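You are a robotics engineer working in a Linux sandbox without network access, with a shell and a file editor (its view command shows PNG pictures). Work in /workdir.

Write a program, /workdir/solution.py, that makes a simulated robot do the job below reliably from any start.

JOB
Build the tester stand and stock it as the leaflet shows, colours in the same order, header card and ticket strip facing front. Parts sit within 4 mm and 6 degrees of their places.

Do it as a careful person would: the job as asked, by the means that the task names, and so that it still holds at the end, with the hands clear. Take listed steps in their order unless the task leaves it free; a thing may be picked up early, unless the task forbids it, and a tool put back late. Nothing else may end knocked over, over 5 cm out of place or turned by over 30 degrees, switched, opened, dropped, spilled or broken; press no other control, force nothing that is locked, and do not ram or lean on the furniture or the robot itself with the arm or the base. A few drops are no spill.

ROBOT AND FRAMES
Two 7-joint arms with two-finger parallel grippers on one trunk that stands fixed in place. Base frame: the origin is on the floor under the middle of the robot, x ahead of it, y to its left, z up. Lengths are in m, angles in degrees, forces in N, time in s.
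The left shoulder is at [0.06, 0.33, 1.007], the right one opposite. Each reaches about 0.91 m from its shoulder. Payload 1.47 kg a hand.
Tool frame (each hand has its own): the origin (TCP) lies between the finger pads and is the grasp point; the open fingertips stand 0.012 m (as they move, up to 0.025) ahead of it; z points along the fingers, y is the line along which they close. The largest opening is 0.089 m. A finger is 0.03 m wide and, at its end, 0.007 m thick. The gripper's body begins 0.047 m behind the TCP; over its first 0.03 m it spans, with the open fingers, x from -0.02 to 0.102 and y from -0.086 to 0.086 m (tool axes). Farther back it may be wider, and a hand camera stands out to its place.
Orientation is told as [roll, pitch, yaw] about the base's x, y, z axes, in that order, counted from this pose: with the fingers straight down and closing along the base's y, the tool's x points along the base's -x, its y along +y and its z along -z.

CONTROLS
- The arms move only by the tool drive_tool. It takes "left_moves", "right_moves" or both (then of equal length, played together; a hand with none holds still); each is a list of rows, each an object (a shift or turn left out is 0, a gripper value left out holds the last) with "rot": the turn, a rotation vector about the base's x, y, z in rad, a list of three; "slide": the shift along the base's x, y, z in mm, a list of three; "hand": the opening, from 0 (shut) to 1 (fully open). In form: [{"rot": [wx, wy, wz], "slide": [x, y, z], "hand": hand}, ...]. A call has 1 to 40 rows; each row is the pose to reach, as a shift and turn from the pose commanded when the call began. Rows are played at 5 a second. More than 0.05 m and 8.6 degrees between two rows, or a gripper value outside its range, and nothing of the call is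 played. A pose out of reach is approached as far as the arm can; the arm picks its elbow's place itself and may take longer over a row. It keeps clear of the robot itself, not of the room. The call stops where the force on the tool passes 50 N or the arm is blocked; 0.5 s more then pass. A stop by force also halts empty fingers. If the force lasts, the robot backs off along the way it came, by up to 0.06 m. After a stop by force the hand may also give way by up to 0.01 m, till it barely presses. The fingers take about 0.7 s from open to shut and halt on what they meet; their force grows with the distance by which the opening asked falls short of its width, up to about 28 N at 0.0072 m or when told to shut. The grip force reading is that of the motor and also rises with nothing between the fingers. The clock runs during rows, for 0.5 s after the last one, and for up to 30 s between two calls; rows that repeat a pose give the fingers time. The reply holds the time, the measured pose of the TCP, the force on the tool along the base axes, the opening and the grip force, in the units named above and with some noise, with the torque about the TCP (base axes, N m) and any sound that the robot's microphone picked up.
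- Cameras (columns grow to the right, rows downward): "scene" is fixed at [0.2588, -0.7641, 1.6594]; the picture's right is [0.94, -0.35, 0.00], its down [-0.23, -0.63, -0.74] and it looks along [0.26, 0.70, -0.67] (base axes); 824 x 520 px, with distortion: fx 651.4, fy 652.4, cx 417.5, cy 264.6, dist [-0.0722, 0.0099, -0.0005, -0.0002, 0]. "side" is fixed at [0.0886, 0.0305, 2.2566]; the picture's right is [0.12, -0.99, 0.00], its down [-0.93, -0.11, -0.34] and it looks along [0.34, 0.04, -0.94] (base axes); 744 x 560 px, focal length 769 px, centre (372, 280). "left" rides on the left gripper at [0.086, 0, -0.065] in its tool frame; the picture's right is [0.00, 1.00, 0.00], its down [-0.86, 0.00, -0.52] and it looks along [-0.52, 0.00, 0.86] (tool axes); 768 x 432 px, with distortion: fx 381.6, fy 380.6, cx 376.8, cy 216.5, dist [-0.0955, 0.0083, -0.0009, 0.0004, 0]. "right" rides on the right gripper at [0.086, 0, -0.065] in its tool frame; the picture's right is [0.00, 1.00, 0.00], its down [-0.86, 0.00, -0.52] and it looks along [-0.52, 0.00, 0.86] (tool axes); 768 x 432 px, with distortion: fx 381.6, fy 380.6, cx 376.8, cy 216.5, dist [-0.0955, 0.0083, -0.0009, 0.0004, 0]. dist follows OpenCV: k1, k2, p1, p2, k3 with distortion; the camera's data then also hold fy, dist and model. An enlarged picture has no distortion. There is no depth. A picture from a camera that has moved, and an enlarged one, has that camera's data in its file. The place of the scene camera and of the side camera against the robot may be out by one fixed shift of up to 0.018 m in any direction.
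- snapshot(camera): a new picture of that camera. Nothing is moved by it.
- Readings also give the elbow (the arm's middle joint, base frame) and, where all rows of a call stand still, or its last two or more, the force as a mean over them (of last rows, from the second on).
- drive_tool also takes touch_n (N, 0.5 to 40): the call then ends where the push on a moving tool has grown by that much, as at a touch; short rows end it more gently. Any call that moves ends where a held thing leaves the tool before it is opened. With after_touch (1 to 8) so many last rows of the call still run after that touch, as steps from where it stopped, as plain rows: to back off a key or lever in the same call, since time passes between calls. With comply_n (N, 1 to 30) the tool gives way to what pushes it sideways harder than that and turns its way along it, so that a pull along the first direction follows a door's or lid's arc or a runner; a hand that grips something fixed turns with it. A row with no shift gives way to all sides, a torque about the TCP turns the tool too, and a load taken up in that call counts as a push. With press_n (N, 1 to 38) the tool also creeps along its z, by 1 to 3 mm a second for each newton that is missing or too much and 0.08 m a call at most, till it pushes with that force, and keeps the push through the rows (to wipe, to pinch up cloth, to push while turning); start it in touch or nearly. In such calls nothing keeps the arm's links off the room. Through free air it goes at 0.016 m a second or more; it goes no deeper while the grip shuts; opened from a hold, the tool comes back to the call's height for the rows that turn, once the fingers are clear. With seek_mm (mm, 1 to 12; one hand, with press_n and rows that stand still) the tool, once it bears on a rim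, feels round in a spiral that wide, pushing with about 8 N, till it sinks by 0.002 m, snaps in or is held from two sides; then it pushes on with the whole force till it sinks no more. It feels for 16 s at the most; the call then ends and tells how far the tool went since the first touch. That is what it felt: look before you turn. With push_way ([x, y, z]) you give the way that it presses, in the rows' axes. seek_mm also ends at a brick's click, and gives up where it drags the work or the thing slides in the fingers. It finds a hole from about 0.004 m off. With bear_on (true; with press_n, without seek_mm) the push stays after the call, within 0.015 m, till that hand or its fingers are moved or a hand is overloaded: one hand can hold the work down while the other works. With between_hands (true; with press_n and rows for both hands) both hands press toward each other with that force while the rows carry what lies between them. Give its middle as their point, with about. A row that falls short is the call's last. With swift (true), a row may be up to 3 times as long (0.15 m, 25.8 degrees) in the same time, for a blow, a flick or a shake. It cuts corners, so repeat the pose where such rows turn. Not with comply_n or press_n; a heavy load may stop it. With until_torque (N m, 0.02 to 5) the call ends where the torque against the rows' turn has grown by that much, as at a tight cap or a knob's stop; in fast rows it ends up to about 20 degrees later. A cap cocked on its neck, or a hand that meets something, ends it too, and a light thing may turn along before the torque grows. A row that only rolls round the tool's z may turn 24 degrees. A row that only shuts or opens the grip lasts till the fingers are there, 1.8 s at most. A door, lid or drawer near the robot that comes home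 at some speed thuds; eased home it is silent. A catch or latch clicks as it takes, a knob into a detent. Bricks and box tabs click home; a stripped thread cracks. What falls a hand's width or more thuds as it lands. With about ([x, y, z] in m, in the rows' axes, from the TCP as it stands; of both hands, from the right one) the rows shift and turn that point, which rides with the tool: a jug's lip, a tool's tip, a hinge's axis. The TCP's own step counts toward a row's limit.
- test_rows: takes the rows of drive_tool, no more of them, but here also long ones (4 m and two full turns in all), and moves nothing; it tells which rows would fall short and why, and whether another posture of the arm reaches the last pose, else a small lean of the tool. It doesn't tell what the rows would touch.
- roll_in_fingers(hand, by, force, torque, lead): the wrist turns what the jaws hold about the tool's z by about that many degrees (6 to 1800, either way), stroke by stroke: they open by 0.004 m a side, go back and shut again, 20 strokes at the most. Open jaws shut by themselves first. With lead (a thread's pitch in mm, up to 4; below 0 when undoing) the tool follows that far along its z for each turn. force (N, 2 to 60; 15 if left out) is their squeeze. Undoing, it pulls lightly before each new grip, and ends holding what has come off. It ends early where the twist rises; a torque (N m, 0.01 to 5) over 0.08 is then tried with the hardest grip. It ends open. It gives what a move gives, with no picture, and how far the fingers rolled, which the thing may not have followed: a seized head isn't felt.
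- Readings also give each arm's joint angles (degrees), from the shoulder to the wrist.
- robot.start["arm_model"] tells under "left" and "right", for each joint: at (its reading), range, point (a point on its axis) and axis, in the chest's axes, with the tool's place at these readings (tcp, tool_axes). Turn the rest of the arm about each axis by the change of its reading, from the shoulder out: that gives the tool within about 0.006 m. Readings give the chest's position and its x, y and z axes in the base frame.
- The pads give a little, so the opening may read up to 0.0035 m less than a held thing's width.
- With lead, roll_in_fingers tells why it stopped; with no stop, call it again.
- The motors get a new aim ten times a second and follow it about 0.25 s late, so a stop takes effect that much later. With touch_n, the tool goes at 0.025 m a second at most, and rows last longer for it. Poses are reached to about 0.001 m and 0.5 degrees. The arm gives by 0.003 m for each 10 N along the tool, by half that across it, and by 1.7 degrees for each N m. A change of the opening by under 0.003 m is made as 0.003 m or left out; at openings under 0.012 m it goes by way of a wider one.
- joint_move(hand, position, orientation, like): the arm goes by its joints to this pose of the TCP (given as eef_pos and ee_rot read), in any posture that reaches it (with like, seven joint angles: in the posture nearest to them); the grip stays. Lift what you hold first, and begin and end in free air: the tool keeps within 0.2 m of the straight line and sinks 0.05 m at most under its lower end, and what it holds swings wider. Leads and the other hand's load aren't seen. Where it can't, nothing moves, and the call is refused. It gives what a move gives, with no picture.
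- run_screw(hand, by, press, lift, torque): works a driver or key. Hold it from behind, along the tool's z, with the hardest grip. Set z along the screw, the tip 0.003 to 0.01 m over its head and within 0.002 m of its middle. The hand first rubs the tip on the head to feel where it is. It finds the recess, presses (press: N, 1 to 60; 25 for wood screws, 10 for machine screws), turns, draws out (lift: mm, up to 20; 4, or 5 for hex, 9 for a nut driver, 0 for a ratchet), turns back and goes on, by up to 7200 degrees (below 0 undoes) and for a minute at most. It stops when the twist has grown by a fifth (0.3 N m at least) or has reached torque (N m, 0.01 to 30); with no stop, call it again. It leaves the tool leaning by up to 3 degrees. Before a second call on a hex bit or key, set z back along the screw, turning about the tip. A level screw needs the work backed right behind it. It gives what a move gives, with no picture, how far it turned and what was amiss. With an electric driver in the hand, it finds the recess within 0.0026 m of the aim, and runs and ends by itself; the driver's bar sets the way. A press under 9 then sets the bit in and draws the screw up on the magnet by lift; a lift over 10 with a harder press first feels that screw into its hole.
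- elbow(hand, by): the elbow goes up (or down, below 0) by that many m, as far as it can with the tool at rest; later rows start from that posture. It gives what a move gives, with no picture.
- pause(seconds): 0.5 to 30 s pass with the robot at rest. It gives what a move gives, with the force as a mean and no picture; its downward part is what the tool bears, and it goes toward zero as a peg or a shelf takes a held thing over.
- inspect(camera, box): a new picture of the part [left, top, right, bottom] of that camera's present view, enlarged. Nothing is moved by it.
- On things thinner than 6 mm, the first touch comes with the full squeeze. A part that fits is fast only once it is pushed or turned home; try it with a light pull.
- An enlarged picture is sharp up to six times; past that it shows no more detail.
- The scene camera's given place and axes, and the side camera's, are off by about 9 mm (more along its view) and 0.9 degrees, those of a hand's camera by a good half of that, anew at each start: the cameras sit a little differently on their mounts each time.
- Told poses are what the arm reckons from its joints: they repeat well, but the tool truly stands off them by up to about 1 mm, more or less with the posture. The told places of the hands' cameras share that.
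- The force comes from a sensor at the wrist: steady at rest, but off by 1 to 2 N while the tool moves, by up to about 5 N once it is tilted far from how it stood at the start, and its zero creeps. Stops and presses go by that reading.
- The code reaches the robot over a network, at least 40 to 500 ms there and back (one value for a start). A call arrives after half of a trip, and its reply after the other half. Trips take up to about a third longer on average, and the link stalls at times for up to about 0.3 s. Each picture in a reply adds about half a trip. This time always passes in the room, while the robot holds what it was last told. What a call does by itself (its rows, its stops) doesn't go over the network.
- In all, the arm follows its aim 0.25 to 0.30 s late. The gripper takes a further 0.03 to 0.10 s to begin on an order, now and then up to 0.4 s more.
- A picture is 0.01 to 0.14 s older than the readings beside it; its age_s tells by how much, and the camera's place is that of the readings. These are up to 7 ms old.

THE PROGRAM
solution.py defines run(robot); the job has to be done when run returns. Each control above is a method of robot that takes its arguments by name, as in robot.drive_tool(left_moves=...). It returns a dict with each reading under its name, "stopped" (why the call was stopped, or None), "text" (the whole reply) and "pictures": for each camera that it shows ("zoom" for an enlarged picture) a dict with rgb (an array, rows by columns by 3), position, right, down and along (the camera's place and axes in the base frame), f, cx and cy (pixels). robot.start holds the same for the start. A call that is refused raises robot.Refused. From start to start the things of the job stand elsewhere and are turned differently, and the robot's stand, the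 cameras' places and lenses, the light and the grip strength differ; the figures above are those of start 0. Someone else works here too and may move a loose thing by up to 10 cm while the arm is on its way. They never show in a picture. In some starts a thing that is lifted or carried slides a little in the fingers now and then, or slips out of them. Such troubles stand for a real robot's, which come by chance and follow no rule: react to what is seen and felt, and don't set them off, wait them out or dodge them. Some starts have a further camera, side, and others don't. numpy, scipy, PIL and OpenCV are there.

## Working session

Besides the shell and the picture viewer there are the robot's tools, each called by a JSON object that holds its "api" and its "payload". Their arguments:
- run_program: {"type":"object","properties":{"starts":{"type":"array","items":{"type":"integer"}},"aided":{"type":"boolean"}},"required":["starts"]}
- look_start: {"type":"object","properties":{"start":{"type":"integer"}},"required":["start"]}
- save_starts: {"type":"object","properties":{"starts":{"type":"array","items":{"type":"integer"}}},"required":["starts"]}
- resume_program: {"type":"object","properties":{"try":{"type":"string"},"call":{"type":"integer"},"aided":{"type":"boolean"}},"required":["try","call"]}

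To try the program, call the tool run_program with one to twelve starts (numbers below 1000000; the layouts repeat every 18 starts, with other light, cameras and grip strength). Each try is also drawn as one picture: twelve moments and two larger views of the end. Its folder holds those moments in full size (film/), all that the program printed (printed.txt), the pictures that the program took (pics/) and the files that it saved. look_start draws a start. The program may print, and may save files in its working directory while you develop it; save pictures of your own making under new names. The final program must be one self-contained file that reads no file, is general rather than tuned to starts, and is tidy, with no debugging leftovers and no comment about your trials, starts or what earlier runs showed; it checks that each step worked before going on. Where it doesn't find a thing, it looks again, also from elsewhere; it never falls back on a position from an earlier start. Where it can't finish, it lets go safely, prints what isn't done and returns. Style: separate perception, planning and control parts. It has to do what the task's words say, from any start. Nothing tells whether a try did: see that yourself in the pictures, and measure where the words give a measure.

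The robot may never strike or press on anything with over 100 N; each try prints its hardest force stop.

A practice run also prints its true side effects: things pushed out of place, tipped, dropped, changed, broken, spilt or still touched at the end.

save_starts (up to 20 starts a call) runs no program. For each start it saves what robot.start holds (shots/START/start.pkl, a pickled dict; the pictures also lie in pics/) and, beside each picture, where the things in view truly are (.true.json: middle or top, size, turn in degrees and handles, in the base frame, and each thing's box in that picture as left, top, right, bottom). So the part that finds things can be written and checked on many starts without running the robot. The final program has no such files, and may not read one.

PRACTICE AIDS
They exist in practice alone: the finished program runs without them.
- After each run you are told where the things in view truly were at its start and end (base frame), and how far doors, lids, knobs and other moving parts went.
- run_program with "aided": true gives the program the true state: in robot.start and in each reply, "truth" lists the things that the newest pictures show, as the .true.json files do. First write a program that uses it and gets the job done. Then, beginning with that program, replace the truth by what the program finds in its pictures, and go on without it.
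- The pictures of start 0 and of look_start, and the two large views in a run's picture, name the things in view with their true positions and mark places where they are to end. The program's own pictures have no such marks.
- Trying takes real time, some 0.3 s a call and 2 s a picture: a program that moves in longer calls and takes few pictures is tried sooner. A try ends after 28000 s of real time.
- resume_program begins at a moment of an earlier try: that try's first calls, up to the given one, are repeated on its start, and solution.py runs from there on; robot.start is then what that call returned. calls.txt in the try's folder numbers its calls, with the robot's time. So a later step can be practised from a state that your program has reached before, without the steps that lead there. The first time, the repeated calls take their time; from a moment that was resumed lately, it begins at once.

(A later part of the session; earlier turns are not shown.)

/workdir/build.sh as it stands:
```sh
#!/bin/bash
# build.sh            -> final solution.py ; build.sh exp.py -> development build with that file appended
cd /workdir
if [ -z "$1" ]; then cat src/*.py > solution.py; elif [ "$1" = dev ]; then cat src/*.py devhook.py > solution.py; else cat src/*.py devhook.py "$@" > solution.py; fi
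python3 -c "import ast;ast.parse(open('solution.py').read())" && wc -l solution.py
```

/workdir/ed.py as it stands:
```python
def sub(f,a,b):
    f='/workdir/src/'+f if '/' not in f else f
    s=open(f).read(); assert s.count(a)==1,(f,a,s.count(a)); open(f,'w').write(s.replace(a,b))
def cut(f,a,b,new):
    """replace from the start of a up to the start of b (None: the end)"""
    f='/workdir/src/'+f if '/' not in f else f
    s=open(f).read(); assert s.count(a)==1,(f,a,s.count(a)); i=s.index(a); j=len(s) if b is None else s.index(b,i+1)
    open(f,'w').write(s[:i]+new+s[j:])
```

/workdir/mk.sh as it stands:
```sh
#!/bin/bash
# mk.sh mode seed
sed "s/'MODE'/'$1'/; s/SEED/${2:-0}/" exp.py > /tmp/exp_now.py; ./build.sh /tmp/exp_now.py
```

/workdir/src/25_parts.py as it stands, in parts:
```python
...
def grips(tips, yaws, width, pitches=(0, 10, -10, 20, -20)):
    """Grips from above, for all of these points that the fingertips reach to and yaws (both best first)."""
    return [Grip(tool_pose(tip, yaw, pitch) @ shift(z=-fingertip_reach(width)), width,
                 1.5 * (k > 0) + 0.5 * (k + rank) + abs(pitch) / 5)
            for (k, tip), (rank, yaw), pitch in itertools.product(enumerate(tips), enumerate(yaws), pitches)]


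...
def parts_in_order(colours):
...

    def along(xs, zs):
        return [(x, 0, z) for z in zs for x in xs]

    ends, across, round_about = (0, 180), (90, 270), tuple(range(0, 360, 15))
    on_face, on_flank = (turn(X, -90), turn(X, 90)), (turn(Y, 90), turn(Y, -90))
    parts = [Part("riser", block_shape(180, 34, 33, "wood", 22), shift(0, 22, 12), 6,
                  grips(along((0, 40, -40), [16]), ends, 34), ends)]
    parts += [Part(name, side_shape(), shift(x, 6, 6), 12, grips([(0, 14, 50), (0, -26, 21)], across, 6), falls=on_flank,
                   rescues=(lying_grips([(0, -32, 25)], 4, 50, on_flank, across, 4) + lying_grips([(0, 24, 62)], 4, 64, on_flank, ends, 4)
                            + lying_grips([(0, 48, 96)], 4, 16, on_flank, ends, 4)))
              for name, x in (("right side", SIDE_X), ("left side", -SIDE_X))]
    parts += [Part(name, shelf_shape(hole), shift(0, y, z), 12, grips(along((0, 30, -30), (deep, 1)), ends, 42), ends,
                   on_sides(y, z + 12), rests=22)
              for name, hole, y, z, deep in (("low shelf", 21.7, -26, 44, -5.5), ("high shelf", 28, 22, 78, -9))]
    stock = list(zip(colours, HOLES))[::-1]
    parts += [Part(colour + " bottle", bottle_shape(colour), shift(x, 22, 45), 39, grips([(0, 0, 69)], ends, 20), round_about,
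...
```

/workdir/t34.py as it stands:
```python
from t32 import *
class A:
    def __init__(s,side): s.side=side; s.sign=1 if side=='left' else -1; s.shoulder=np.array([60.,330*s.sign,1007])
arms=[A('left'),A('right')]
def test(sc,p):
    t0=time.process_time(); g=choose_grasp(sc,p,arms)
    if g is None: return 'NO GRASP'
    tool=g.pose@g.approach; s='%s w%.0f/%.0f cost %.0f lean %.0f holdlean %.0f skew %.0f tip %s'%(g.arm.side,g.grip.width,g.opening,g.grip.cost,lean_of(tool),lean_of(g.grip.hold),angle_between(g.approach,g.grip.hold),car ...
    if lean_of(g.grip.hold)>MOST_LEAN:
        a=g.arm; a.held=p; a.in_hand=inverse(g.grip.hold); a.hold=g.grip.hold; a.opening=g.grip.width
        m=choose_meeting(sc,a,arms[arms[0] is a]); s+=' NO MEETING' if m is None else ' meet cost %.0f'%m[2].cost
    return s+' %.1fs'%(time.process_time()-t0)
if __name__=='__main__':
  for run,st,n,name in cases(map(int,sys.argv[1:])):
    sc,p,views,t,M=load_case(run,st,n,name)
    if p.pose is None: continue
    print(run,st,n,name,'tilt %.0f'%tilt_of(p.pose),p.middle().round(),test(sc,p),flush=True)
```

```bash
cd /workdir && python3 - <<'E'
from ed import *
sub('src/25_parts.py','grips([(0, 14, 50), (0, -26, 21)], across, 6), falls=on_flank,','grips([(0, 14, 50)], across, 6) + grips([(0, -32, 22)], across, 6, (20, -20)),\n                   falls=on_flank,')
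E
./build.sh dev; python3 t34.py 24 2>&1 | grep side | cut -c1-170; cat src/38_scene* src/35_search*
```

```text
2446 solution.py
24 1 112 right side tilt 71 [667. 419. 776.] left w16/30 cost 10 lean 19 holdlean 90 skew 0 tip [ 4. 48. 96.] meet cost 4 0.1s
24 10 155 left side tilt 3 [716. 310. 800.] left w6/20 cost 0 lean 3 holdlean 0 skew 0 tip [ 0. 14. 50.] 0.1s
24 13 109 right side tilt 8 [711. 398. 799.] left w6/14 cost 0 lean 0 holdlean 0 skew 8 tip [ 0. 14. 50.] 0.1s
24 13 116 left side tilt 8 [711. 397. 799.] left w6/14 cost 0 lean 0 holdlean 0 skew 8 tip [ 0. 14. 50.] 0.1s
24 15 110 right side tilt 71 [664. 419. 775.] left w16/30 cost 10 lean 19 holdlean 90 skew 0 tip [ 4. 48. 96.] meet cost 4 0.1s
24 4 93 right side tilt 8 [721. 419. 800.] left w6/20 cost 0 lean 0 holdlean 0 skew 8 tip [ 0. 14. 50.] 0.1s
24 6 143 left side tilt 76 [660. 519. 772.] left w16/30 cost 10 lean 14 holdlean 90 skew 0 tip [ 4. 48. 96.] meet cost 4 0.1s
24 8 154 left side tilt 74 [662. 288. 773.] left w16/30 cost 10 lean 16 holdlean 90 skew 0 tip [ 4. 48. 96.] meet cost 4 0.1s
# ======================================================================================
# Perception: what is known of the table
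# ======================================================================================

TABLE_AREA = np.array([(200, -680), (880, 720)])
TABLE_LEVELS = (725, 755)
STILL_LYING, STILL_THERE, FOUND, SURE = 0.25, 0.42, 0.6, 0.85
PLAIN, PRINTED = 0.01, 0.03
IN_PARTS_TRAY = {"low shelf": (0, 0), "high shelf": (0, 72), "header card": (0, 163)}


class Scene:
    """The plinth, the parts (a part's pose is None while it is lost) and the trays and leaflet round them."""

    def __init__(self):
        self.plinth = Body("plinth", plinth_shape(), None)
        self.parts, self.built, self.fixtures = [], [], {}

    @property
    def table(self):
        return self.plinth.pose[2, 3]

    def named(self, name):
        return next(part for part in self.parts if part.name == name)

    def stand(self):
        return [self.plinth] + self.built

    def framework(self):
        """The plinth with the riser, sides and shelves, as far as they are built."""
        return self.stand()[:6]

    def things(self, *without):
        return [body for body in [self.plinth] + self.parts if body.pose is not None and body not in without]

    def loose(self):
        return self.things(*self.stand())

    def lost(self):
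        return [part for part in self.parts if part.pose is None]

    def obstacles(self, *without):
        return self.things(*without) + [body for body in self.fixtures.values() if body not in without]

    def place_of(self, part):
        """Where the part belongs, given how the parts that guide it really stand."""
        place = self.plinth.pose @ part.seat
        anchors = [(self.named(name), point) for name, point in part.anchors]
        if not anchors or any(guide not in self.built for guide, _ in anchors):
            return place
        drawn = carry(self.plinth.pose, [point for _, point in anchors])
        real = np.array([carry(guide.pose @ inverse(guide.seat), point) for guide, point in anchors])
        angle = np.cross(unit(drawn[-1] - drawn[0]), unit(real[-1] - real[0]))[2]
        return twisted(place, (real - drawn).mean(0) * (1, 1, 0), angle * Z, drawn.mean(0))

    def release_of(self, part):
        """Where the part is to be let go."""
        return self.place_of(part) if part.poise is None else self.place_of(part) @ part.poise

    def is_home(self, part):
        """Whether the part sits in its place, well within the job's tolerances."""
        off = inverse(self.plinth.pose @ part.seat) @ part.pose
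        spin = 0 if part.shape.barrels else abs(wrap(yaw_of(off), 360 / len(part.turns)))
        return np.linalg.norm(carry(off, part.shape.middle) - part.shape.middle) < 3.3 and max(tilt_of(off), spin) < 4.5

    def leans_in_slot(self, part):
        """Whether this is the ticket strip, standing in its slot but not upright."""
        off = inverse(self.place_of(part)) @ part.pose
        return (part.name == "ticket strip" and not self.is_home(part) and (np.abs(off[:3, 3]) < (3, 3, 5)).all()
                and tilt_of(off) < 12 and abs(yaw_of(off)) < 4)

    def shift_stand(self, pose):
        """Put the plinth at this pose, with all that is built on it."""
        motion = pose @ inverse(self.plinth.pose)
        for body in self.stand():
            body.pose = motion @ body.pose

    def note_trays(self):
        """Place the trays by the parts that they hold."""
        guesses = []
        for name, offset in IN_PARTS_TRAY.items():
            pose = facing_robot(self.named(name).pose) @ shift(*np.negative(offset))
            guesses.append((pose[0, 3], pose[1, 3], yaw_of(pose)))
        x, y, yaw = np.median(guesses, 0)
        self.fixtures["parts tray"] = Body("parts tray", parts_tray_shape(), flat(x, y, self.table, yaw))
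        strip = facing_robot(self.named("ticket strip").pose)
        self.fixtures["stock tray"] = Body("stock tray", stock_tray_shape(), flat(*strip[:2, 3], self.table, yaw_of(strip)))

    def note_leaflet(self, view):
        """The stock's colours from left to right, if this view shows the leaflet's plan."""
        for colours, pixels in rows_of_dots(view, self.things()):
            dots = view.on_level(pixels, self.table + LEAFLET_DOT_HEIGHT)
            along = (dots[-1] - dots[0]) / 4
            if abs(np.linalg.norm(along) - LEAFLET_DOT_PITCH) < 1.5:
                pose = flat(*dots.mean(0), np.degrees(np.arctan2(along[1], along[0])))
                self.fixtures["leaflet"] = Body("leaflet", leaflet_shape(), pose)
                return colours
        return None


def facing_robot(pose):
    """The pose, or the same turned half round: whichever has its front (-y) toward the robot."""
    return pose if pose[0, 1] > 0 else pose @ turn(Z, 180)


def misfit(part, place):
    """How far the part's corners are from where they would be at this place."""
    return carry(part.pose, part.shape.corners) - carry(place, part.shape.corners)


def stands_up(part):
    return tilt_of(part.pose) < 25


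# ======================================================================================
# Perception: finding parts by their colours
# ======================================================================================

UPRIGHT = (np.eye(4),)


class Search:
    """Looks for shapes in some views. Known bodies may hide them, and account for their own colours."""

    def __init__(self, views, known=()):
        self.views, self.known = list(views), list(known)
        self.random = np.random.default_rng(1)
        self._maps = {}

    def explain(self, body):
        self.known.append(body)
        self._maps.clear()

    def _open_depth(self, view, colour):
        """At each pixel, up to what distance a new thing of this colour would show."""
        if (view, colour) not in self._maps:
            struck = [body for body in self.known if any(alike(colour, other) for other in body.shape.colours)]
            self._maps[view, colour] = view.depth_map(self.known, struck)
        return self._maps[view, colour]

    def _lookup(self, view, colour, poses, points):
        """At each of the points under each of the poses: whether it is in plain view, and has the colour."""
        points = points @ poses[:, :3, :3].transpose(0, 2, 1) + poses[:, None, :3, 3]
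        pixels = view.project(points)
        spot = np.clip(np.rint(pixels).astype(int), 0, view.size - 1)
        column, row = spot[..., 0], spot[..., 1]
        in_front = np.linalg.norm(points - view.eye, axis=-1) < self._open_depth(view, colour)[row, column] + 6
        return in_front & view.within(pixels), view.mask(colour)[row, column]

    def assess(self, shape, poses, views=None):
        """For each of these poses: how well the shape's colours fill its outline and end there (up to 1),
        and how many full views of it the pictures add up to."""
        total, coverage = 0.0, 0.0
        for view in views or self.views:
            eye = np.einsum("nji,nj->ni", poses[:, :3, :3], view.eye - poses[:, :3, 3])
            sight = unit(eye - shape.middle)
            hits, seen, area = 0.0, 1e-6, 1e-6
            for colour, skin in shape.skin.items():
                facing = np.maximum(sight @ skin[:, 1].T, 0)
                clear, found = self._lookup(view, colour, poses, skin[:, 0])
                hits, seen, area = hits + (facing * clear * found).sum(1), seen + (facing * clear).sum(1), area + facing.sum(1)
            clear, found = self._lookup(view, shape.colour, poses, shape.halo[:, 0])
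            outline = clear * ((sight @ shape.halo[:, 1].T) * (sight @ shape.halo[:, 2].T) < 0)
            spill = (outline * found).sum(1) / (outline.sum(1) + 1)
            total, coverage = total + (hits / seen - 0.8 * spill) * seen / area, coverage + seen / area
        return total / (coverage + 0.25), coverage

    def likeness(self, shape, poses, views=None):
        return self.assess(shape, poses, views)[0]

    def coverage(self, body):
        return self.assess(body.shape, body.pose[None])[1][0]

    def _guesses(self, view, shape, stances, levels, count):
        """Poses that put some point of the shape on some pixel of its colour."""
        rows, columns = np.nonzero((view.mask(shape.colour) > 0.6) & (self._open_depth(view, shape.colour) > 0))
        if len(rows) < 12:
            return np.zeros((0, 4, 4))
        pick = self.random.integers(len(rows), size=count)
        poses = np.array(stances)[self.random.integers(len(stances), size=count)]
        poses = turned(self.random.uniform(0, 360, (count, 1)) * Z) @ poses
        poses[:, 2, 3] += self.random.uniform(*levels, count) - lowest(shape, poses)
        skin = shape.skin[shape.colour][:, 0]
        points = np.einsum("nij,nj->ni", poses[:, :3, :3], skin[self.random.integers(len(skin), size=count)]) + poses[:, :3, 3]
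        poses[:, :3, 3] += view.on_level(np.c_[columns[pick], rows[pick]], points[:, 2:]) - points
        return poses

    def _vary(self, shape, poses, spread, levels, wobble):
        """Random neighbours of these poses; a third of them are far along the shape's length."""
        count, length = len(poses), shape.sizes.max()
        steps = self.random.normal(0, spread, (count, 6)) * (4 + length / 30, 4 + length / 30, 2 + wobble / 4, wobble, wobble, 10)
        steps[::3] *= 0.2
        steps[::3, :3] += self.random.normal(0, length / 6, (count, 1))[::3] * poses[::3, :3, shape.sizes.argmax()] * (1, 1, 0)
        varied = turned(steps[:, 3:]) @ poses
        varied[:, :3, 3] = middles(shape, poses) + steps[:, :3] - varied[:, :3, :3] @ shape.middle
        rest = lowest(shape, varied)
        varied[:, 2, 3] += np.clip(rest, *levels) - rest
        return varied

    def leaders(self, shape, poses, count, apart):
        """The likeliest few poses that lie some way apart."""
        poses = poses[np.argsort(-self.likeness(shape, poses))]
        long_axes, places = poses[:, :3, shape.sizes.argmax()], middles(shape, poses)
        chosen = [0]
        for k in range(1, len(poses)):
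            if len(chosen) == count:
                break
            differs = np.linalg.norm(places[chosen] - places[k], axis=1) + 30 * np.linalg.norm(long_axes[chosen] - long_axes[k], axis=1)
            if differs.min() > apart:
                chosen.append(k)
        return poses[chosen]

    def candidates(self, shape, stances, levels, area, wobble):
        """A few likely poses. Stances are ways of resting, levels the lowest and highest surface that
        the shape may rest on, area the least and greatest x, y of its middle, wobble (degrees) lets it tip."""
        leaders = []
        for view in self.views:
            poses = self._guesses(view, shape, stances, levels, 2000 + 40 * int(levels[1] - levels[0]))
            places = middles(shape, poses)[:, :2]
            poses = poses[((places > area[0]) & (places < area[1])).all(1)]
            leaders.append(poses[np.argsort(-self.likeness(shape, poses, [view]))[:50]])
        poses = np.concatenate(leaders)
        if not len(poses):
            return []
        rounds = (1.0, 50, 9), (0.7, 30, 12), (0.5, 16, 21), (0.3, 10, 30), (0.2, 6, 30), (0.1, 4, 30)
        for spread, keep, brood in sorted(rounds * (2 if wobble else 1), reverse=True):
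            poses = self.leaders(shape, poses, keep, 14)
            poses = np.concatenate([poses, self._vary(shape, np.repeat(poses, brood, 0), spread, levels, wobble)])
        return list(self.leaders(shape, poses, 3, 14))

    def polish(self, part, poses, slide, rotate, reaches, enough=np.inf):
        """Fit the part's edges from each of these poses. Returns the best pose and its merit,
        which counts both colours and edges."""
        best, best_merit = None, -np.inf
        for pose in poses:
            if best_merit < min(enough, self.likeness(part.shape, pose[None])[0] + 0.7):
                body = part.at(pose)
                freedom = Freedom([body], slide, rotate, anchor=shift(*body.middle()))
                share = fit(self.views, [body], [freedom], self.known, reaches)[body.name]
                merit = self.likeness(part.shape, body.pose[None])[0] + 0.5 * share
                if merit > best_merit:
                    best, best_merit = body.pose, merit
        return best, best_merit

    def find(self, part, stances, levels, area, wobble=0.0):
        """The part's likeliest pose and its merit."""
        poses = self.candidates(part.shape, stances, levels, area, wobble)
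        flips = [np.eye(4)] if part.shape.barrels else half_turns(part.shape, stances is not UPRIGHT)
        tipping = 0.5 + wobble / 2
        return self.polish(part, [pose @ flip for pose in poses for flip in flips], (4, 4, 3), (tipping, tipping, 4), (7, 4, 2))


def turned(rotvecs):
    """Poses for an array of rotation vectors in degrees."""
    poses = np.tile(np.eye(4), (len(rotvecs), 1, 1))
    poses[:, :3, :3] = Rotation.from_rotvec(np.radians(rotvecs)).as_matrix()
    return poses


def middles(shape, poses):
    return poses[:, :3, :3] @ shape.middle + poses[:, :3, 3]


def lowest(shape, poses):
    return poses[:, 2, 3] + (poses[:, 2, :3] @ shape.corners.T).min(1)


def half_turns(shape, any_way_up):
    """The turns about a shape's middle that leave its bounding box as it is."""
    axes = (0 * Z, Z, X, Y) if any_way_up else (0 * Z, Z)
    return [twisted(np.eye(4), 0, np.pi * axis, shape.middle) for axis in axes]
```

```bash
cd /workdir && ./mk.sh all 0
```

```text
2482 solution.py
```

{"api": "run_program", "payload": {"starts": [1,4,6,8,13,15], "aided": true}}

```text
start 1: the program ran to its end; ended at 1254 s after 676 calls; force stops 0; side effects: none; picture: runs/025_start1/film.png
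truly, at the start (base frame, m): stand plinth middle [0.61, 0.063, 0.749], turned -76.0 degrees; stand side middle [0.732, 0.418, 0.8], turned -90.0 degrees; stand side middle [0.732, 0.286, 0.8], turned -90.0 degrees; riser block middle [0.54, 0.352, 0.76], turned -90.0 degrees; small-hole shelf middle [0.606, 0.352, 0.763], turned -90.0 degrees; large-hole shelf middle [0.678, 0.352, 0.763], turned -90.0 degrees; header card middle [0.769, 0.352, 0.784], turned -90.0 degrees; ticket strip middle [0.57, -0.219, 0.76], turned -89.0 degrees; red tester bottle middle [0.573, -0.306, 0.787], turned -89.0 degrees; red lip balm middle [0.627, -0.17, 0.78], turned -89.0 degrees; yellow tester bottle middle [0.689, -0.121, 0.789], turned -89.0 degrees; yellow lip balm middle [0.562, -0.383, 0.774], turned 73.0 degrees; green tester bottle middle [0.691, -0.313, 0.789], turned -89.0 degrees; green lip balm middle [0.627, -0.122, 0.78], turned -89.0 degrees; blue tester bottle middle [0.689, -0.169, 0.789], turned -89.0 degrees; blue lip balm middle [0.577, -0.115, 0.778], turned -22.0 degrees
truly, at the end (base frame, m): stand plinth middle [0.4, 0.051, 0.749], turned -89.0 degrees; stand side middle [0.408, -0.05, 0.802], turned 1.0 degrees; stand side middle [0.404, 0.154, 0.802], turned 1.0 degrees; riser block middle [0.423, 0.051, 0.768], turned -89.0 degrees; small-hole shelf middle [0.375, 0.051, 0.787], turned -89.0 degrees; large-hole shelf middle [0.423, 0.052, 0.821], turned -89.0 degrees; header card middle [0.456, 0.052, 0.866], turned -89.0 degrees; ticket strip middle [0.57, -0.22, 0.753], turned -89.0 degrees; red tester bottle middle [0.421, 0.124, 0.828], turned -44.0 degrees; red lip balm middle [0.373, 0.124, 0.792], turned -55.0 degrees; yellow tester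 bottle middle [0.423, 0.087, 0.828], turned -62.0 degrees; yellow lip balm middle [0.375, 0.086, 0.792], turned 126.0 degrees; green tester bottle middle [0.424, 0.052, 0.828], turned -47.0 degrees; green lip balm middle [0.375, 0.05, 0.792], turned -56.0 degrees; blue tester bottle middle [0.423, 0.016, 0.828], turned -51.0 degrees; blue lip balm middle [0.376, 0.014, 0.792], turned -3.0 degrees
Trouble: dropped on purpose.
Trouble: dropped on purpose.
Trouble: dropped on purpose.
Trouble: dropped on purpose.
Trouble: dropped on purpose.
Trouble: dropped on purpose.
Trouble: dropped on purpose.
Trouble: dropped on purpose.
Trouble: the ticket strip was missed.
Trouble: no hand can get at the ticket strip.
Trouble: no hand can get at the ticket strip.
Trouble: no hand can get at the ticket strip.
Trouble: no hand can get at the ticket strip.
Trouble: dropped on purpose.
Not done: ticket strip.

start 4: the program ran to its end; ended at 1214 s after 647 calls; force stops 0; side effects: none; picture: runs/025_start4/film.png
truly, at the start (base frame, m): stand plinth middle [0.616, 0.059, 0.749], turned -2.0 degrees; stand side middle [0.732, 0.418, 0.8], turned -90.0 degrees; stand side middle [0.732, 0.286, 0.8], turned -90.0 degrees; riser block middle [0.415, 0.393, 0.756], turned 114.0 degrees; small-hole shelf middle [0.606, 0.352, 0.763], turned -90.0 degrees; large-hole shelf middle [0.678, 0.352, 0.763], turned -90.0 degrees; header card middle [0.769, 0.352, 0.784], turned -90.0 degrees; ticket strip middle [0.576, -0.225, 0.76], turned -90.0 degrees; red tester bottle middle [0.696, -0.273, 0.789], turned -90.0 degrees; red lip balm middle [0.582, -0.13, 0.778], turned -69.0 degrees; yellow tester bottle middle [0.696, -0.129, 0.789], turned -90.0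 degrees; yellow lip balm middle [0.561, -0.341, 0.778], turned -46.0 degrees; green tester bottle middle [0.696, -0.321, 0.789], turned -90.0 degrees; green lip balm middle [0.634, -0.129, 0.78], turned -90.0 degrees; blue tester bottle middle [0.696, -0.177, 0.789], turned -90.0 degrees; blue lip balm middle [0.712, -0.385, 0.774], turned 52.0 degrees
truly, at the end (base frame, m): stand plinth middle [0.4, 0.048, 0.749], turned -89.0 degrees; stand side middle [0.405, 0.15, 0.802], turned 0.0 degrees; stand side middle [0.408, -0.055, 0.802], turned 1.0 degrees; riser block middle [0.423, 0.047, 0.768], turned 91.0 degrees; small-hole shelf middle [0.375, 0.047, 0.787], turned -89.0 degrees; large-hole shelf middle [0.423, 0.048, 0.821], turned -90.0 degrees; header card middle [0.456, 0.048, 0.866], turned -89.0 degrees; ticket strip middle [0.34, 0.047, 0.764], turned -89.0 degrees; red tester bottle middle [0.423, 0.119, 0.828], turned -45.0 degrees; red lip balm middle [0.373, 0.119, 0.792], turned -33.0 degrees; yellow tester bottle middle [0.422, 0.083, 0.828], turned -57.0 degrees; yellow lip balm middle [0.374, 0.083, 0.792], turned -7.0 degrees; green tester bottle middle [0.423, 0.048, 0.828], turned -69.0 degrees; green lip balm middle [0.375, 0.047, 0.792], turned 73.0 degrees; blue tester bottle middle [0.422, 0.012, 0.828], turned -140.0 degrees; blue lip balm middle [0.376, 0.011, 0.792], turned 102.0 degrees
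Trouble: dropped on purpose.
Trouble: dropped on purpose.
Trouble: dropped on purpose.
Trouble: dropped on purpose.
Trouble: dropped on purpose.
Trouble: dropped on purpose.
Trouble: dropped on purpose.
Trouble: dropped on purpose.
The stand is built and stocked.

start 6: the program ran to its end; ended at 1730 s after 841 calls; force stops 0; side effects: show balm blue on the floor; picture: runs/025_start6/film.png
truly, at the start (base frame, m): stand plinth middle [0.571, 0.157, 0.749], turned -147.0 degrees; stand side middle [0.732, 0.518, 0.8], turned -90.0 degrees; stand side middle [0.732, 0.386, 0.8], turned -90.0 degrees; riser block middle [0.54, 0.452, 0.76], turned -90.0 degrees; small-hole shelf middle [0.606, 0.452, 0.763], turned -90.0 degrees; large-hole shelf middle [0.678, 0.452, 0.763], turned -90.0 degrees; header card middle [0.769, 0.452, 0.784], turned -90.0 degrees; ticket strip middle [0.576, -0.125, 0.76], turned -90.0 degrees; red tester bottle middle [0.696, -0.173, 0.789], turned -90.0 degrees; red lip balm middle [0.561, -0.238, 0.778], turned 7.0 degrees; yellow tester bottle middle [0.696, -0.029, 0.789], turned -90.0 degrees; yellow lip balm middle [0.634, -0.221, 0.78], turned -90.0 degrees; green tester bottle middle [0.696, -0.125, 0.789], turned -141.0 degrees; green lip balm middle [0.634, -0.029, 0.78], turned -90.0 degrees; blue tester bottle middle [0.696, -0.077, 0.789], turned -90.0 degrees; blue lip balm middle [0.66, -0.284, 0.774], turned 162.0 degrees
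truly, at the end (base frame, m): stand plinth middle [0.4, 0.089, 0.749], turned -91.0 degrees; stand side middle [0.408, 0.191, 0.802], turned -1.0 degrees; stand side middle [0.405, -0.013, 0.802], turned -1.0 degrees; riser block middle [0.423, 0.088, 0.768], turned -91.0 degrees; small-hole shelf middle [0.375, 0.09, 0.787], turned -91.0 degrees; large-hole shelf middle [0.423, 0.088, 0.821], turned -91.0 degrees; header card middle [0.456, 0.088, 0.866], turned -91.0 degrees; ticket strip middle [0.341, 0.09, 0.764], turned -91.0 degrees; red tester bottle middle [0.423, 0.16, 0.828], turned -57.0 degrees; red lip balm middle [0.376, 0.161, 0.792], turned 49.0 degrees; yellow tester bottle middle [0.423, 0.124, 0.828], turned -58.0 degrees; yellow lip balm middle [0.375, 0.126, 0.792], turned -38.0 degrees; green tester bottle middle [0.422, 0.089, 0.828], turned -31.0 degrees; green lip balm middle [0.375, 0.09, 0.792], turned -69.0 degrees; blue tester bottle middle [0.422, 0.053, 0.828], turned -56.0 degrees; blue lip balm middle [0.671, -1.219, 0.01], turned -27.0 degrees
Trouble: dropped on purpose.
Trouble: dropped on purpose.
Trouble: dropped on purpose.
Trouble: dropped on purpose.
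Trouble: dropped on purpose.
Trouble: dropped on purpose.
Trouble: dropped on purpose.
Trouble: dropped on purpose.
Trouble: the blue balm was not found.
Trouble: the blue balm was not found.
Trouble: the blue balm was not found.
Trouble: the blue balm was not found.
Trouble: the blue balm was not found.
Trouble: dropped on purpose.
Trouble: dropped on purpose.
Not done: blue balm.

start 8: the program ran to its end; ended at 1809 s after 775 calls; force stops 0; side effects: none; picture: runs/025_start8/film.png
truly, at the start (base frame, m): stand plinth middle [0.557, 0.072, 0.749], turned 147.0 degrees; stand side middle [0.732, 0.418, 0.8], turned -90.0 degrees; stand side middle [0.732, 0.286, 0.8], turned -90.0 degrees; riser block middle [0.54, 0.352, 0.76], turned -90.0 degrees; small-hole shelf middle [0.606, 0.352, 0.763], turned -90.0 degrees; large-hole shelf middle [0.678, 0.352, 0.763], turned -90.0 degrees; header card middle [0.769, 0.352, 0.784], turned -90.0 degrees; ticket strip middle [0.575, -0.21, 0.76], turned -92.0 degrees; red tester bottle middle [0.692, -0.263, 0.789], turned -92.0 degrees; red lip balm middle [0.625, -0.383, 0.774], turned 52.0 degrees; yellow tester bottle middle [0.699, -0.119, 0.789], turned -92.0 degrees; yellow lip balm middle [0.563, -0.377, 0.774], turned -1.0 degrees; green tester bottle middle [0.69, -0.311, 0.789], turned -92.0 degrees; green lip balm middle [0.586, -0.125, 0.778], turned 157.0 degrees; blue tester bottle middle [0.697, -0.167, 0.789], turned -92.0 degrees; blue lip balm middle [0.63, -0.261, 0.78], turned -77.0 degrees
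truly, at the end (base frame, m): stand plinth middle [0.399, 0.051, 0.749], turned -91.0 degrees; stand side middle [0.404, -0.051, 0.802], turned -1.0 degrees; stand side middle [0.408, 0.152, 0.802], turned -1.0 degrees; riser block middle [0.422, 0.049, 0.768], turned -91.0 degrees; small-hole shelf middle [0.374, 0.051, 0.787], turned -91.0 degrees; large-hole shelf middle [0.422, 0.05, 0.821], turned -91.0 degrees; header card middle [0.455, 0.049, 0.866], turned -91.0 degrees; ticket strip middle [0.513, -0.19, 0.742], turned -92.0 degrees; red tester bottle middle [0.423, 0.122, 0.828], turned -61.0 degrees; red lip balm middle [0.376, 0.123, 0.792], turned 123.0 degrees; yellow tester bottle middle [0.422, 0.086, 0.828], turned -125.0 degrees; yellow lip balm middle [0.374, 0.087, 0.792], turned 56.0 degrees; green tester bottle middle [0.423, 0.05, 0.828], turned -54.0 degrees; green lip balm middle [0.593, -0.156, 0.754], turned -161.0 degrees; blue tester bottle middle [0.421, 0.014, 0.828], turned -71.0 degrees; blue lip balm middle [0.373, 0.015, 0.792], turned -46.0 degrees
Trouble: dropped on purpose.
Trouble: dropped on purpose.
Trouble: dropped on purpose.
Trouble: dropped on purpose.
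Trouble: dropped on purpose.
Trouble: dropped on purpose.
Trouble: dropped on purpose.
Trouble: dropped on purpose.
Trouble: dropped on purpose.
Trouble: dropped on purpose.
Trouble: no hand can get at the green balm.
Trouble: no hand can get at the green balm.
Trouble: no hand can get at the green balm.
Trouble: no hand can get at the green balm.
Trouble: no hand can get at the green balm.
Trouble: dropped on purpose.
Trouble: no hand can get at the ticket strip.
Trouble: no hand can get at the ticket strip.
Trouble: no hand can get at the ticket strip.
Trouble: no hand can get at the ticket strip.
Trouble: no hand can get at the ticket strip.
Trouble: dropped on purpose.
Not done: green balm, ticket strip.

start 13: the program ran to its end; ended at 2471 s after 1241 calls; force stops 0; side effects: none; picture: runs/025_start13/film.png
truly, at the start (base frame, m): stand plinth middle [0.608, 0.168, 0.749], turned -93.0 degrees; stand side middle [0.732, 0.518, 0.8], turned -90.0 degrees; stand side middle [0.732, 0.386, 0.8], turned -90.0 degrees; riser block middle [0.425, 0.46, 0.756], turned -104.0 degrees; small-hole shelf middle [0.606, 0.452, 0.763], turned -90.0 degrees; large-hole shelf middle [0.678, 0.452, 0.763], turned -90.0 degrees; header card middle [0.769, 0.452, 0.784], turned -90.0 degrees; ticket strip middle [0.576, -0.125, 0.76], turned -90.0 degrees; red tester bottle middle [0.696, -0.173, 0.789], turned -90.0 degrees; red lip balm middle [0.634, -0.077, 0.78], turned -90.0 degrees; yellow tester bottle middle [0.696, -0.029, 0.789], turned -90.0 degrees; yellow lip balm middle [0.708, -0.287, 0.774], turned 167.0 degrees; green tester bottle middle [0.696, -0.221, 0.789], turned -90.0 degrees; green lip balm middle [0.634, -0.029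, 0.78], turned -90.0 degrees; blue tester bottle middle [0.696, -0.077, 0.789], turned -90.0 degrees; blue lip balm middle [0.625, -0.284, 0.774], turned -132.0 degrees
truly, at the end (base frame, m): stand plinth middle [0.4, 0.093, 0.749], turned -90.0 degrees; stand side middle [0.407, 0.195, 0.802], turned 0.0 degrees; stand side middle [0.406, -0.009, 0.802], turned 0.0 degrees; riser block middle [0.422, 0.093, 0.768], turned -90.0 degrees; small-hole shelf middle [0.375, 0.094, 0.787], turned -90.0 degrees; large-hole shelf middle [0.423, 0.093, 0.821], turned -90.0 degrees; header card middle [0.703, 0.451, 0.761], turned -90.0 degrees; ticket strip middle [0.34, 0.093, 0.764], turned -90.0 degrees; red tester bottle middle [0.658, -0.15, 0.771], turned -158.0 degrees; red lip balm middle [0.376, 0.166, 0.792], turned -11.0 degrees; yellow tester bottle middle [0.483, 0.184, 0.753], turned 180.0 degrees; yellow lip balm middle [0.374, 0.13, 0.792], turned -142.0 degrees; green tester bottle middle [1.028, -0.251, 0.753], turned 6.0 degrees; green lip balm middle [0.635, -0.042, 0.78], turned -77.0 degrees; blue tester bottle middle [0.423, 0.056, 0.828], turned -71.0 degrees; blue lip balm middle [0.374, 0.058, 0.792], turned -79.0 degrees
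Trouble: dropped on purpose.
Trouble: dropped on purpose.
Trouble: dropped on purpose.
Trouble: the low shelf is not where it was.
Trouble: dropped on purpose.
Trouble: dropped on purpose.
Trouble: dropped on purpose.
Trouble: dropped on purpose.
Trouble: the green bottle was not found.
Trouble: the green bottle was not found.
Trouble: the green bottle was not found.
Trouble: the green bottle was not found.
Trouble: the green bottle was not found.
Trouble: dropped on purpose.
Trouble: no hand can get at the yellow bottle.
Trouble: no hand can get at the yellow bottle.
Trouble: no hand can get at the yellow bottle.
Trouble: no hand can get at the yellow bottle.
Trouble: no hand can get at the yellow bottle.
Trouble: no hand can get at the red bottle.
Trouble: no hand can get at the red bottle.
Trouble: no hand can get at the red bottle.
Trouble: no hand can get at the red bottle.
Trouble: no hand can get at the red bottle.
Trouble: no hand can get at the red bottle.
Trouble: dropped on purpose.
Trouble: the green balm was not found.
Trouble: the green balm was not found.
Trouble: the green balm was not found.
Trouble: the green balm was not found.
Trouble: the green balm was not found.
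Trouble: the green balm was not found.
Trouble: the red balm is not where it was.
Trouble: the red balm is not where it was.
Trouble: dropped on purpose.
Trouble: dropped on purpose.
Trouble: the hand met something at the header card.
Trouble: the hand met something at the header card.
Trouble: the hand met something at the header card.
Trouble: the hand met something at the header card.
Trouble: the hand met something at the header card.
Trouble: the tray's rim was missed.
Trouble: the tray's rim was missed.
Trouble: the tray's rim was missed.
Trouble: the tray's rim was missed.
Trouble: the tray's rim was missed.
Trouble: the tray's rim was missed.
Not tidied up: 6 attempts in a row have failed.
Not done: green bottle, yellow bottle, red bottle, green balm, header card.

start 15: the program ran to its end; ended at 1305 s after 663 calls; force stops 0; side effects: none; picture: runs/025_start15/film.png
truly, at the start (base frame, m): stand plinth middle [0.618, 0.034, 0.749], turned 177.0 degrees; stand side middle [0.732, 0.418, 0.8], turned -90.0 degrees; stand side middle [0.732, 0.286, 0.8], turned -90.0 degrees; riser block middle [0.54, 0.352, 0.76], turned -90.0 degrees; small-hole shelf middle [0.606, 0.352, 0.763], turned -90.0 degrees; large-hole shelf middle [0.678, 0.352, 0.763], turned -90.0 degrees; header card middle [0.769, 0.352, 0.784], turned -90.0 degrees; ticket strip middle [0.576, -0.225, 0.76], turned -90.0 degrees; red tester bottle middle [0.715, -0.388, 0.783], turned -167.0 degrees; red lip balm middle [0.559, -0.315, 0.778], turned 168.0 degrees; yellow tester bottle middle [0.696, -0.129, 0.789], turned -90.0 degrees; yellow lip balm middle [0.673, -0.392, 0.774], turned -53.0 degrees; green tester bottle middle [0.696, -0.321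, 0.789], turned -90.0 degrees; green lip balm middle [0.602, -0.127, 0.778], turned -102.0 degrees; blue tester bottle middle [0.696, -0.177, 0.789], turned -90.0 degrees; blue lip balm middle [0.634, -0.225, 0.78], turned -90.0 degrees
truly, at the end (base frame, m): stand plinth middle [0.4, 0.049, 0.749], turned -91.0 degrees; stand side middle [0.405, -0.053, 0.802], turned -1.0 degrees; stand side middle [0.408, 0.151, 0.802], turned -1.0 degrees; riser block middle [0.423, 0.048, 0.768], turned -91.0 degrees; small-hole shelf middle [0.375, 0.05, 0.787], turned -91.0 degrees; large-hole shelf middle [0.423, 0.048, 0.821], turned -91.0 degrees; header card middle [0.456, 0.049, 0.866], turned -91.0 degrees; ticket strip middle [0.34, 0.049, 0.764], turned -91.0 degrees; red tester bottle middle [0.424, 0.121, 0.828], turned -112.0 degrees; red lip balm middle [0.375, 0.122, 0.792], turned -155.0 degrees; yellow tester bottle middle [0.423, 0.084, 0.828], turned -53.0 degrees; yellow lip balm middle [0.375, 0.086, 0.792], turned 2.0 degrees; green tester bottle middle [0.423, 0.049, 0.828], turned -43.0 degrees; green lip balm middle [0.375, 0.05, 0.792], turned -80.0 degrees; blue tester bottle middle [0.422, 0.012, 0.828], turned -50.0 degrees; blue lip balm middle [0.375, 0.014, 0.792], turned -54.0 degrees
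Trouble: dropped on purpose.
Trouble: dropped on purpose.
Trouble: dropped on purpose.
Trouble: dropped on purpose.
Trouble: dropped on purpose.
Trouble: dropped on purpose.
Trouble: dropped on purpose.
Trouble: dropped on purpose.
Trouble: dropped on purpose.
The stand is built and stocked.
```

```bash
cd /workdir && ./build.sh dev
```

```text
2446 solution.py
```

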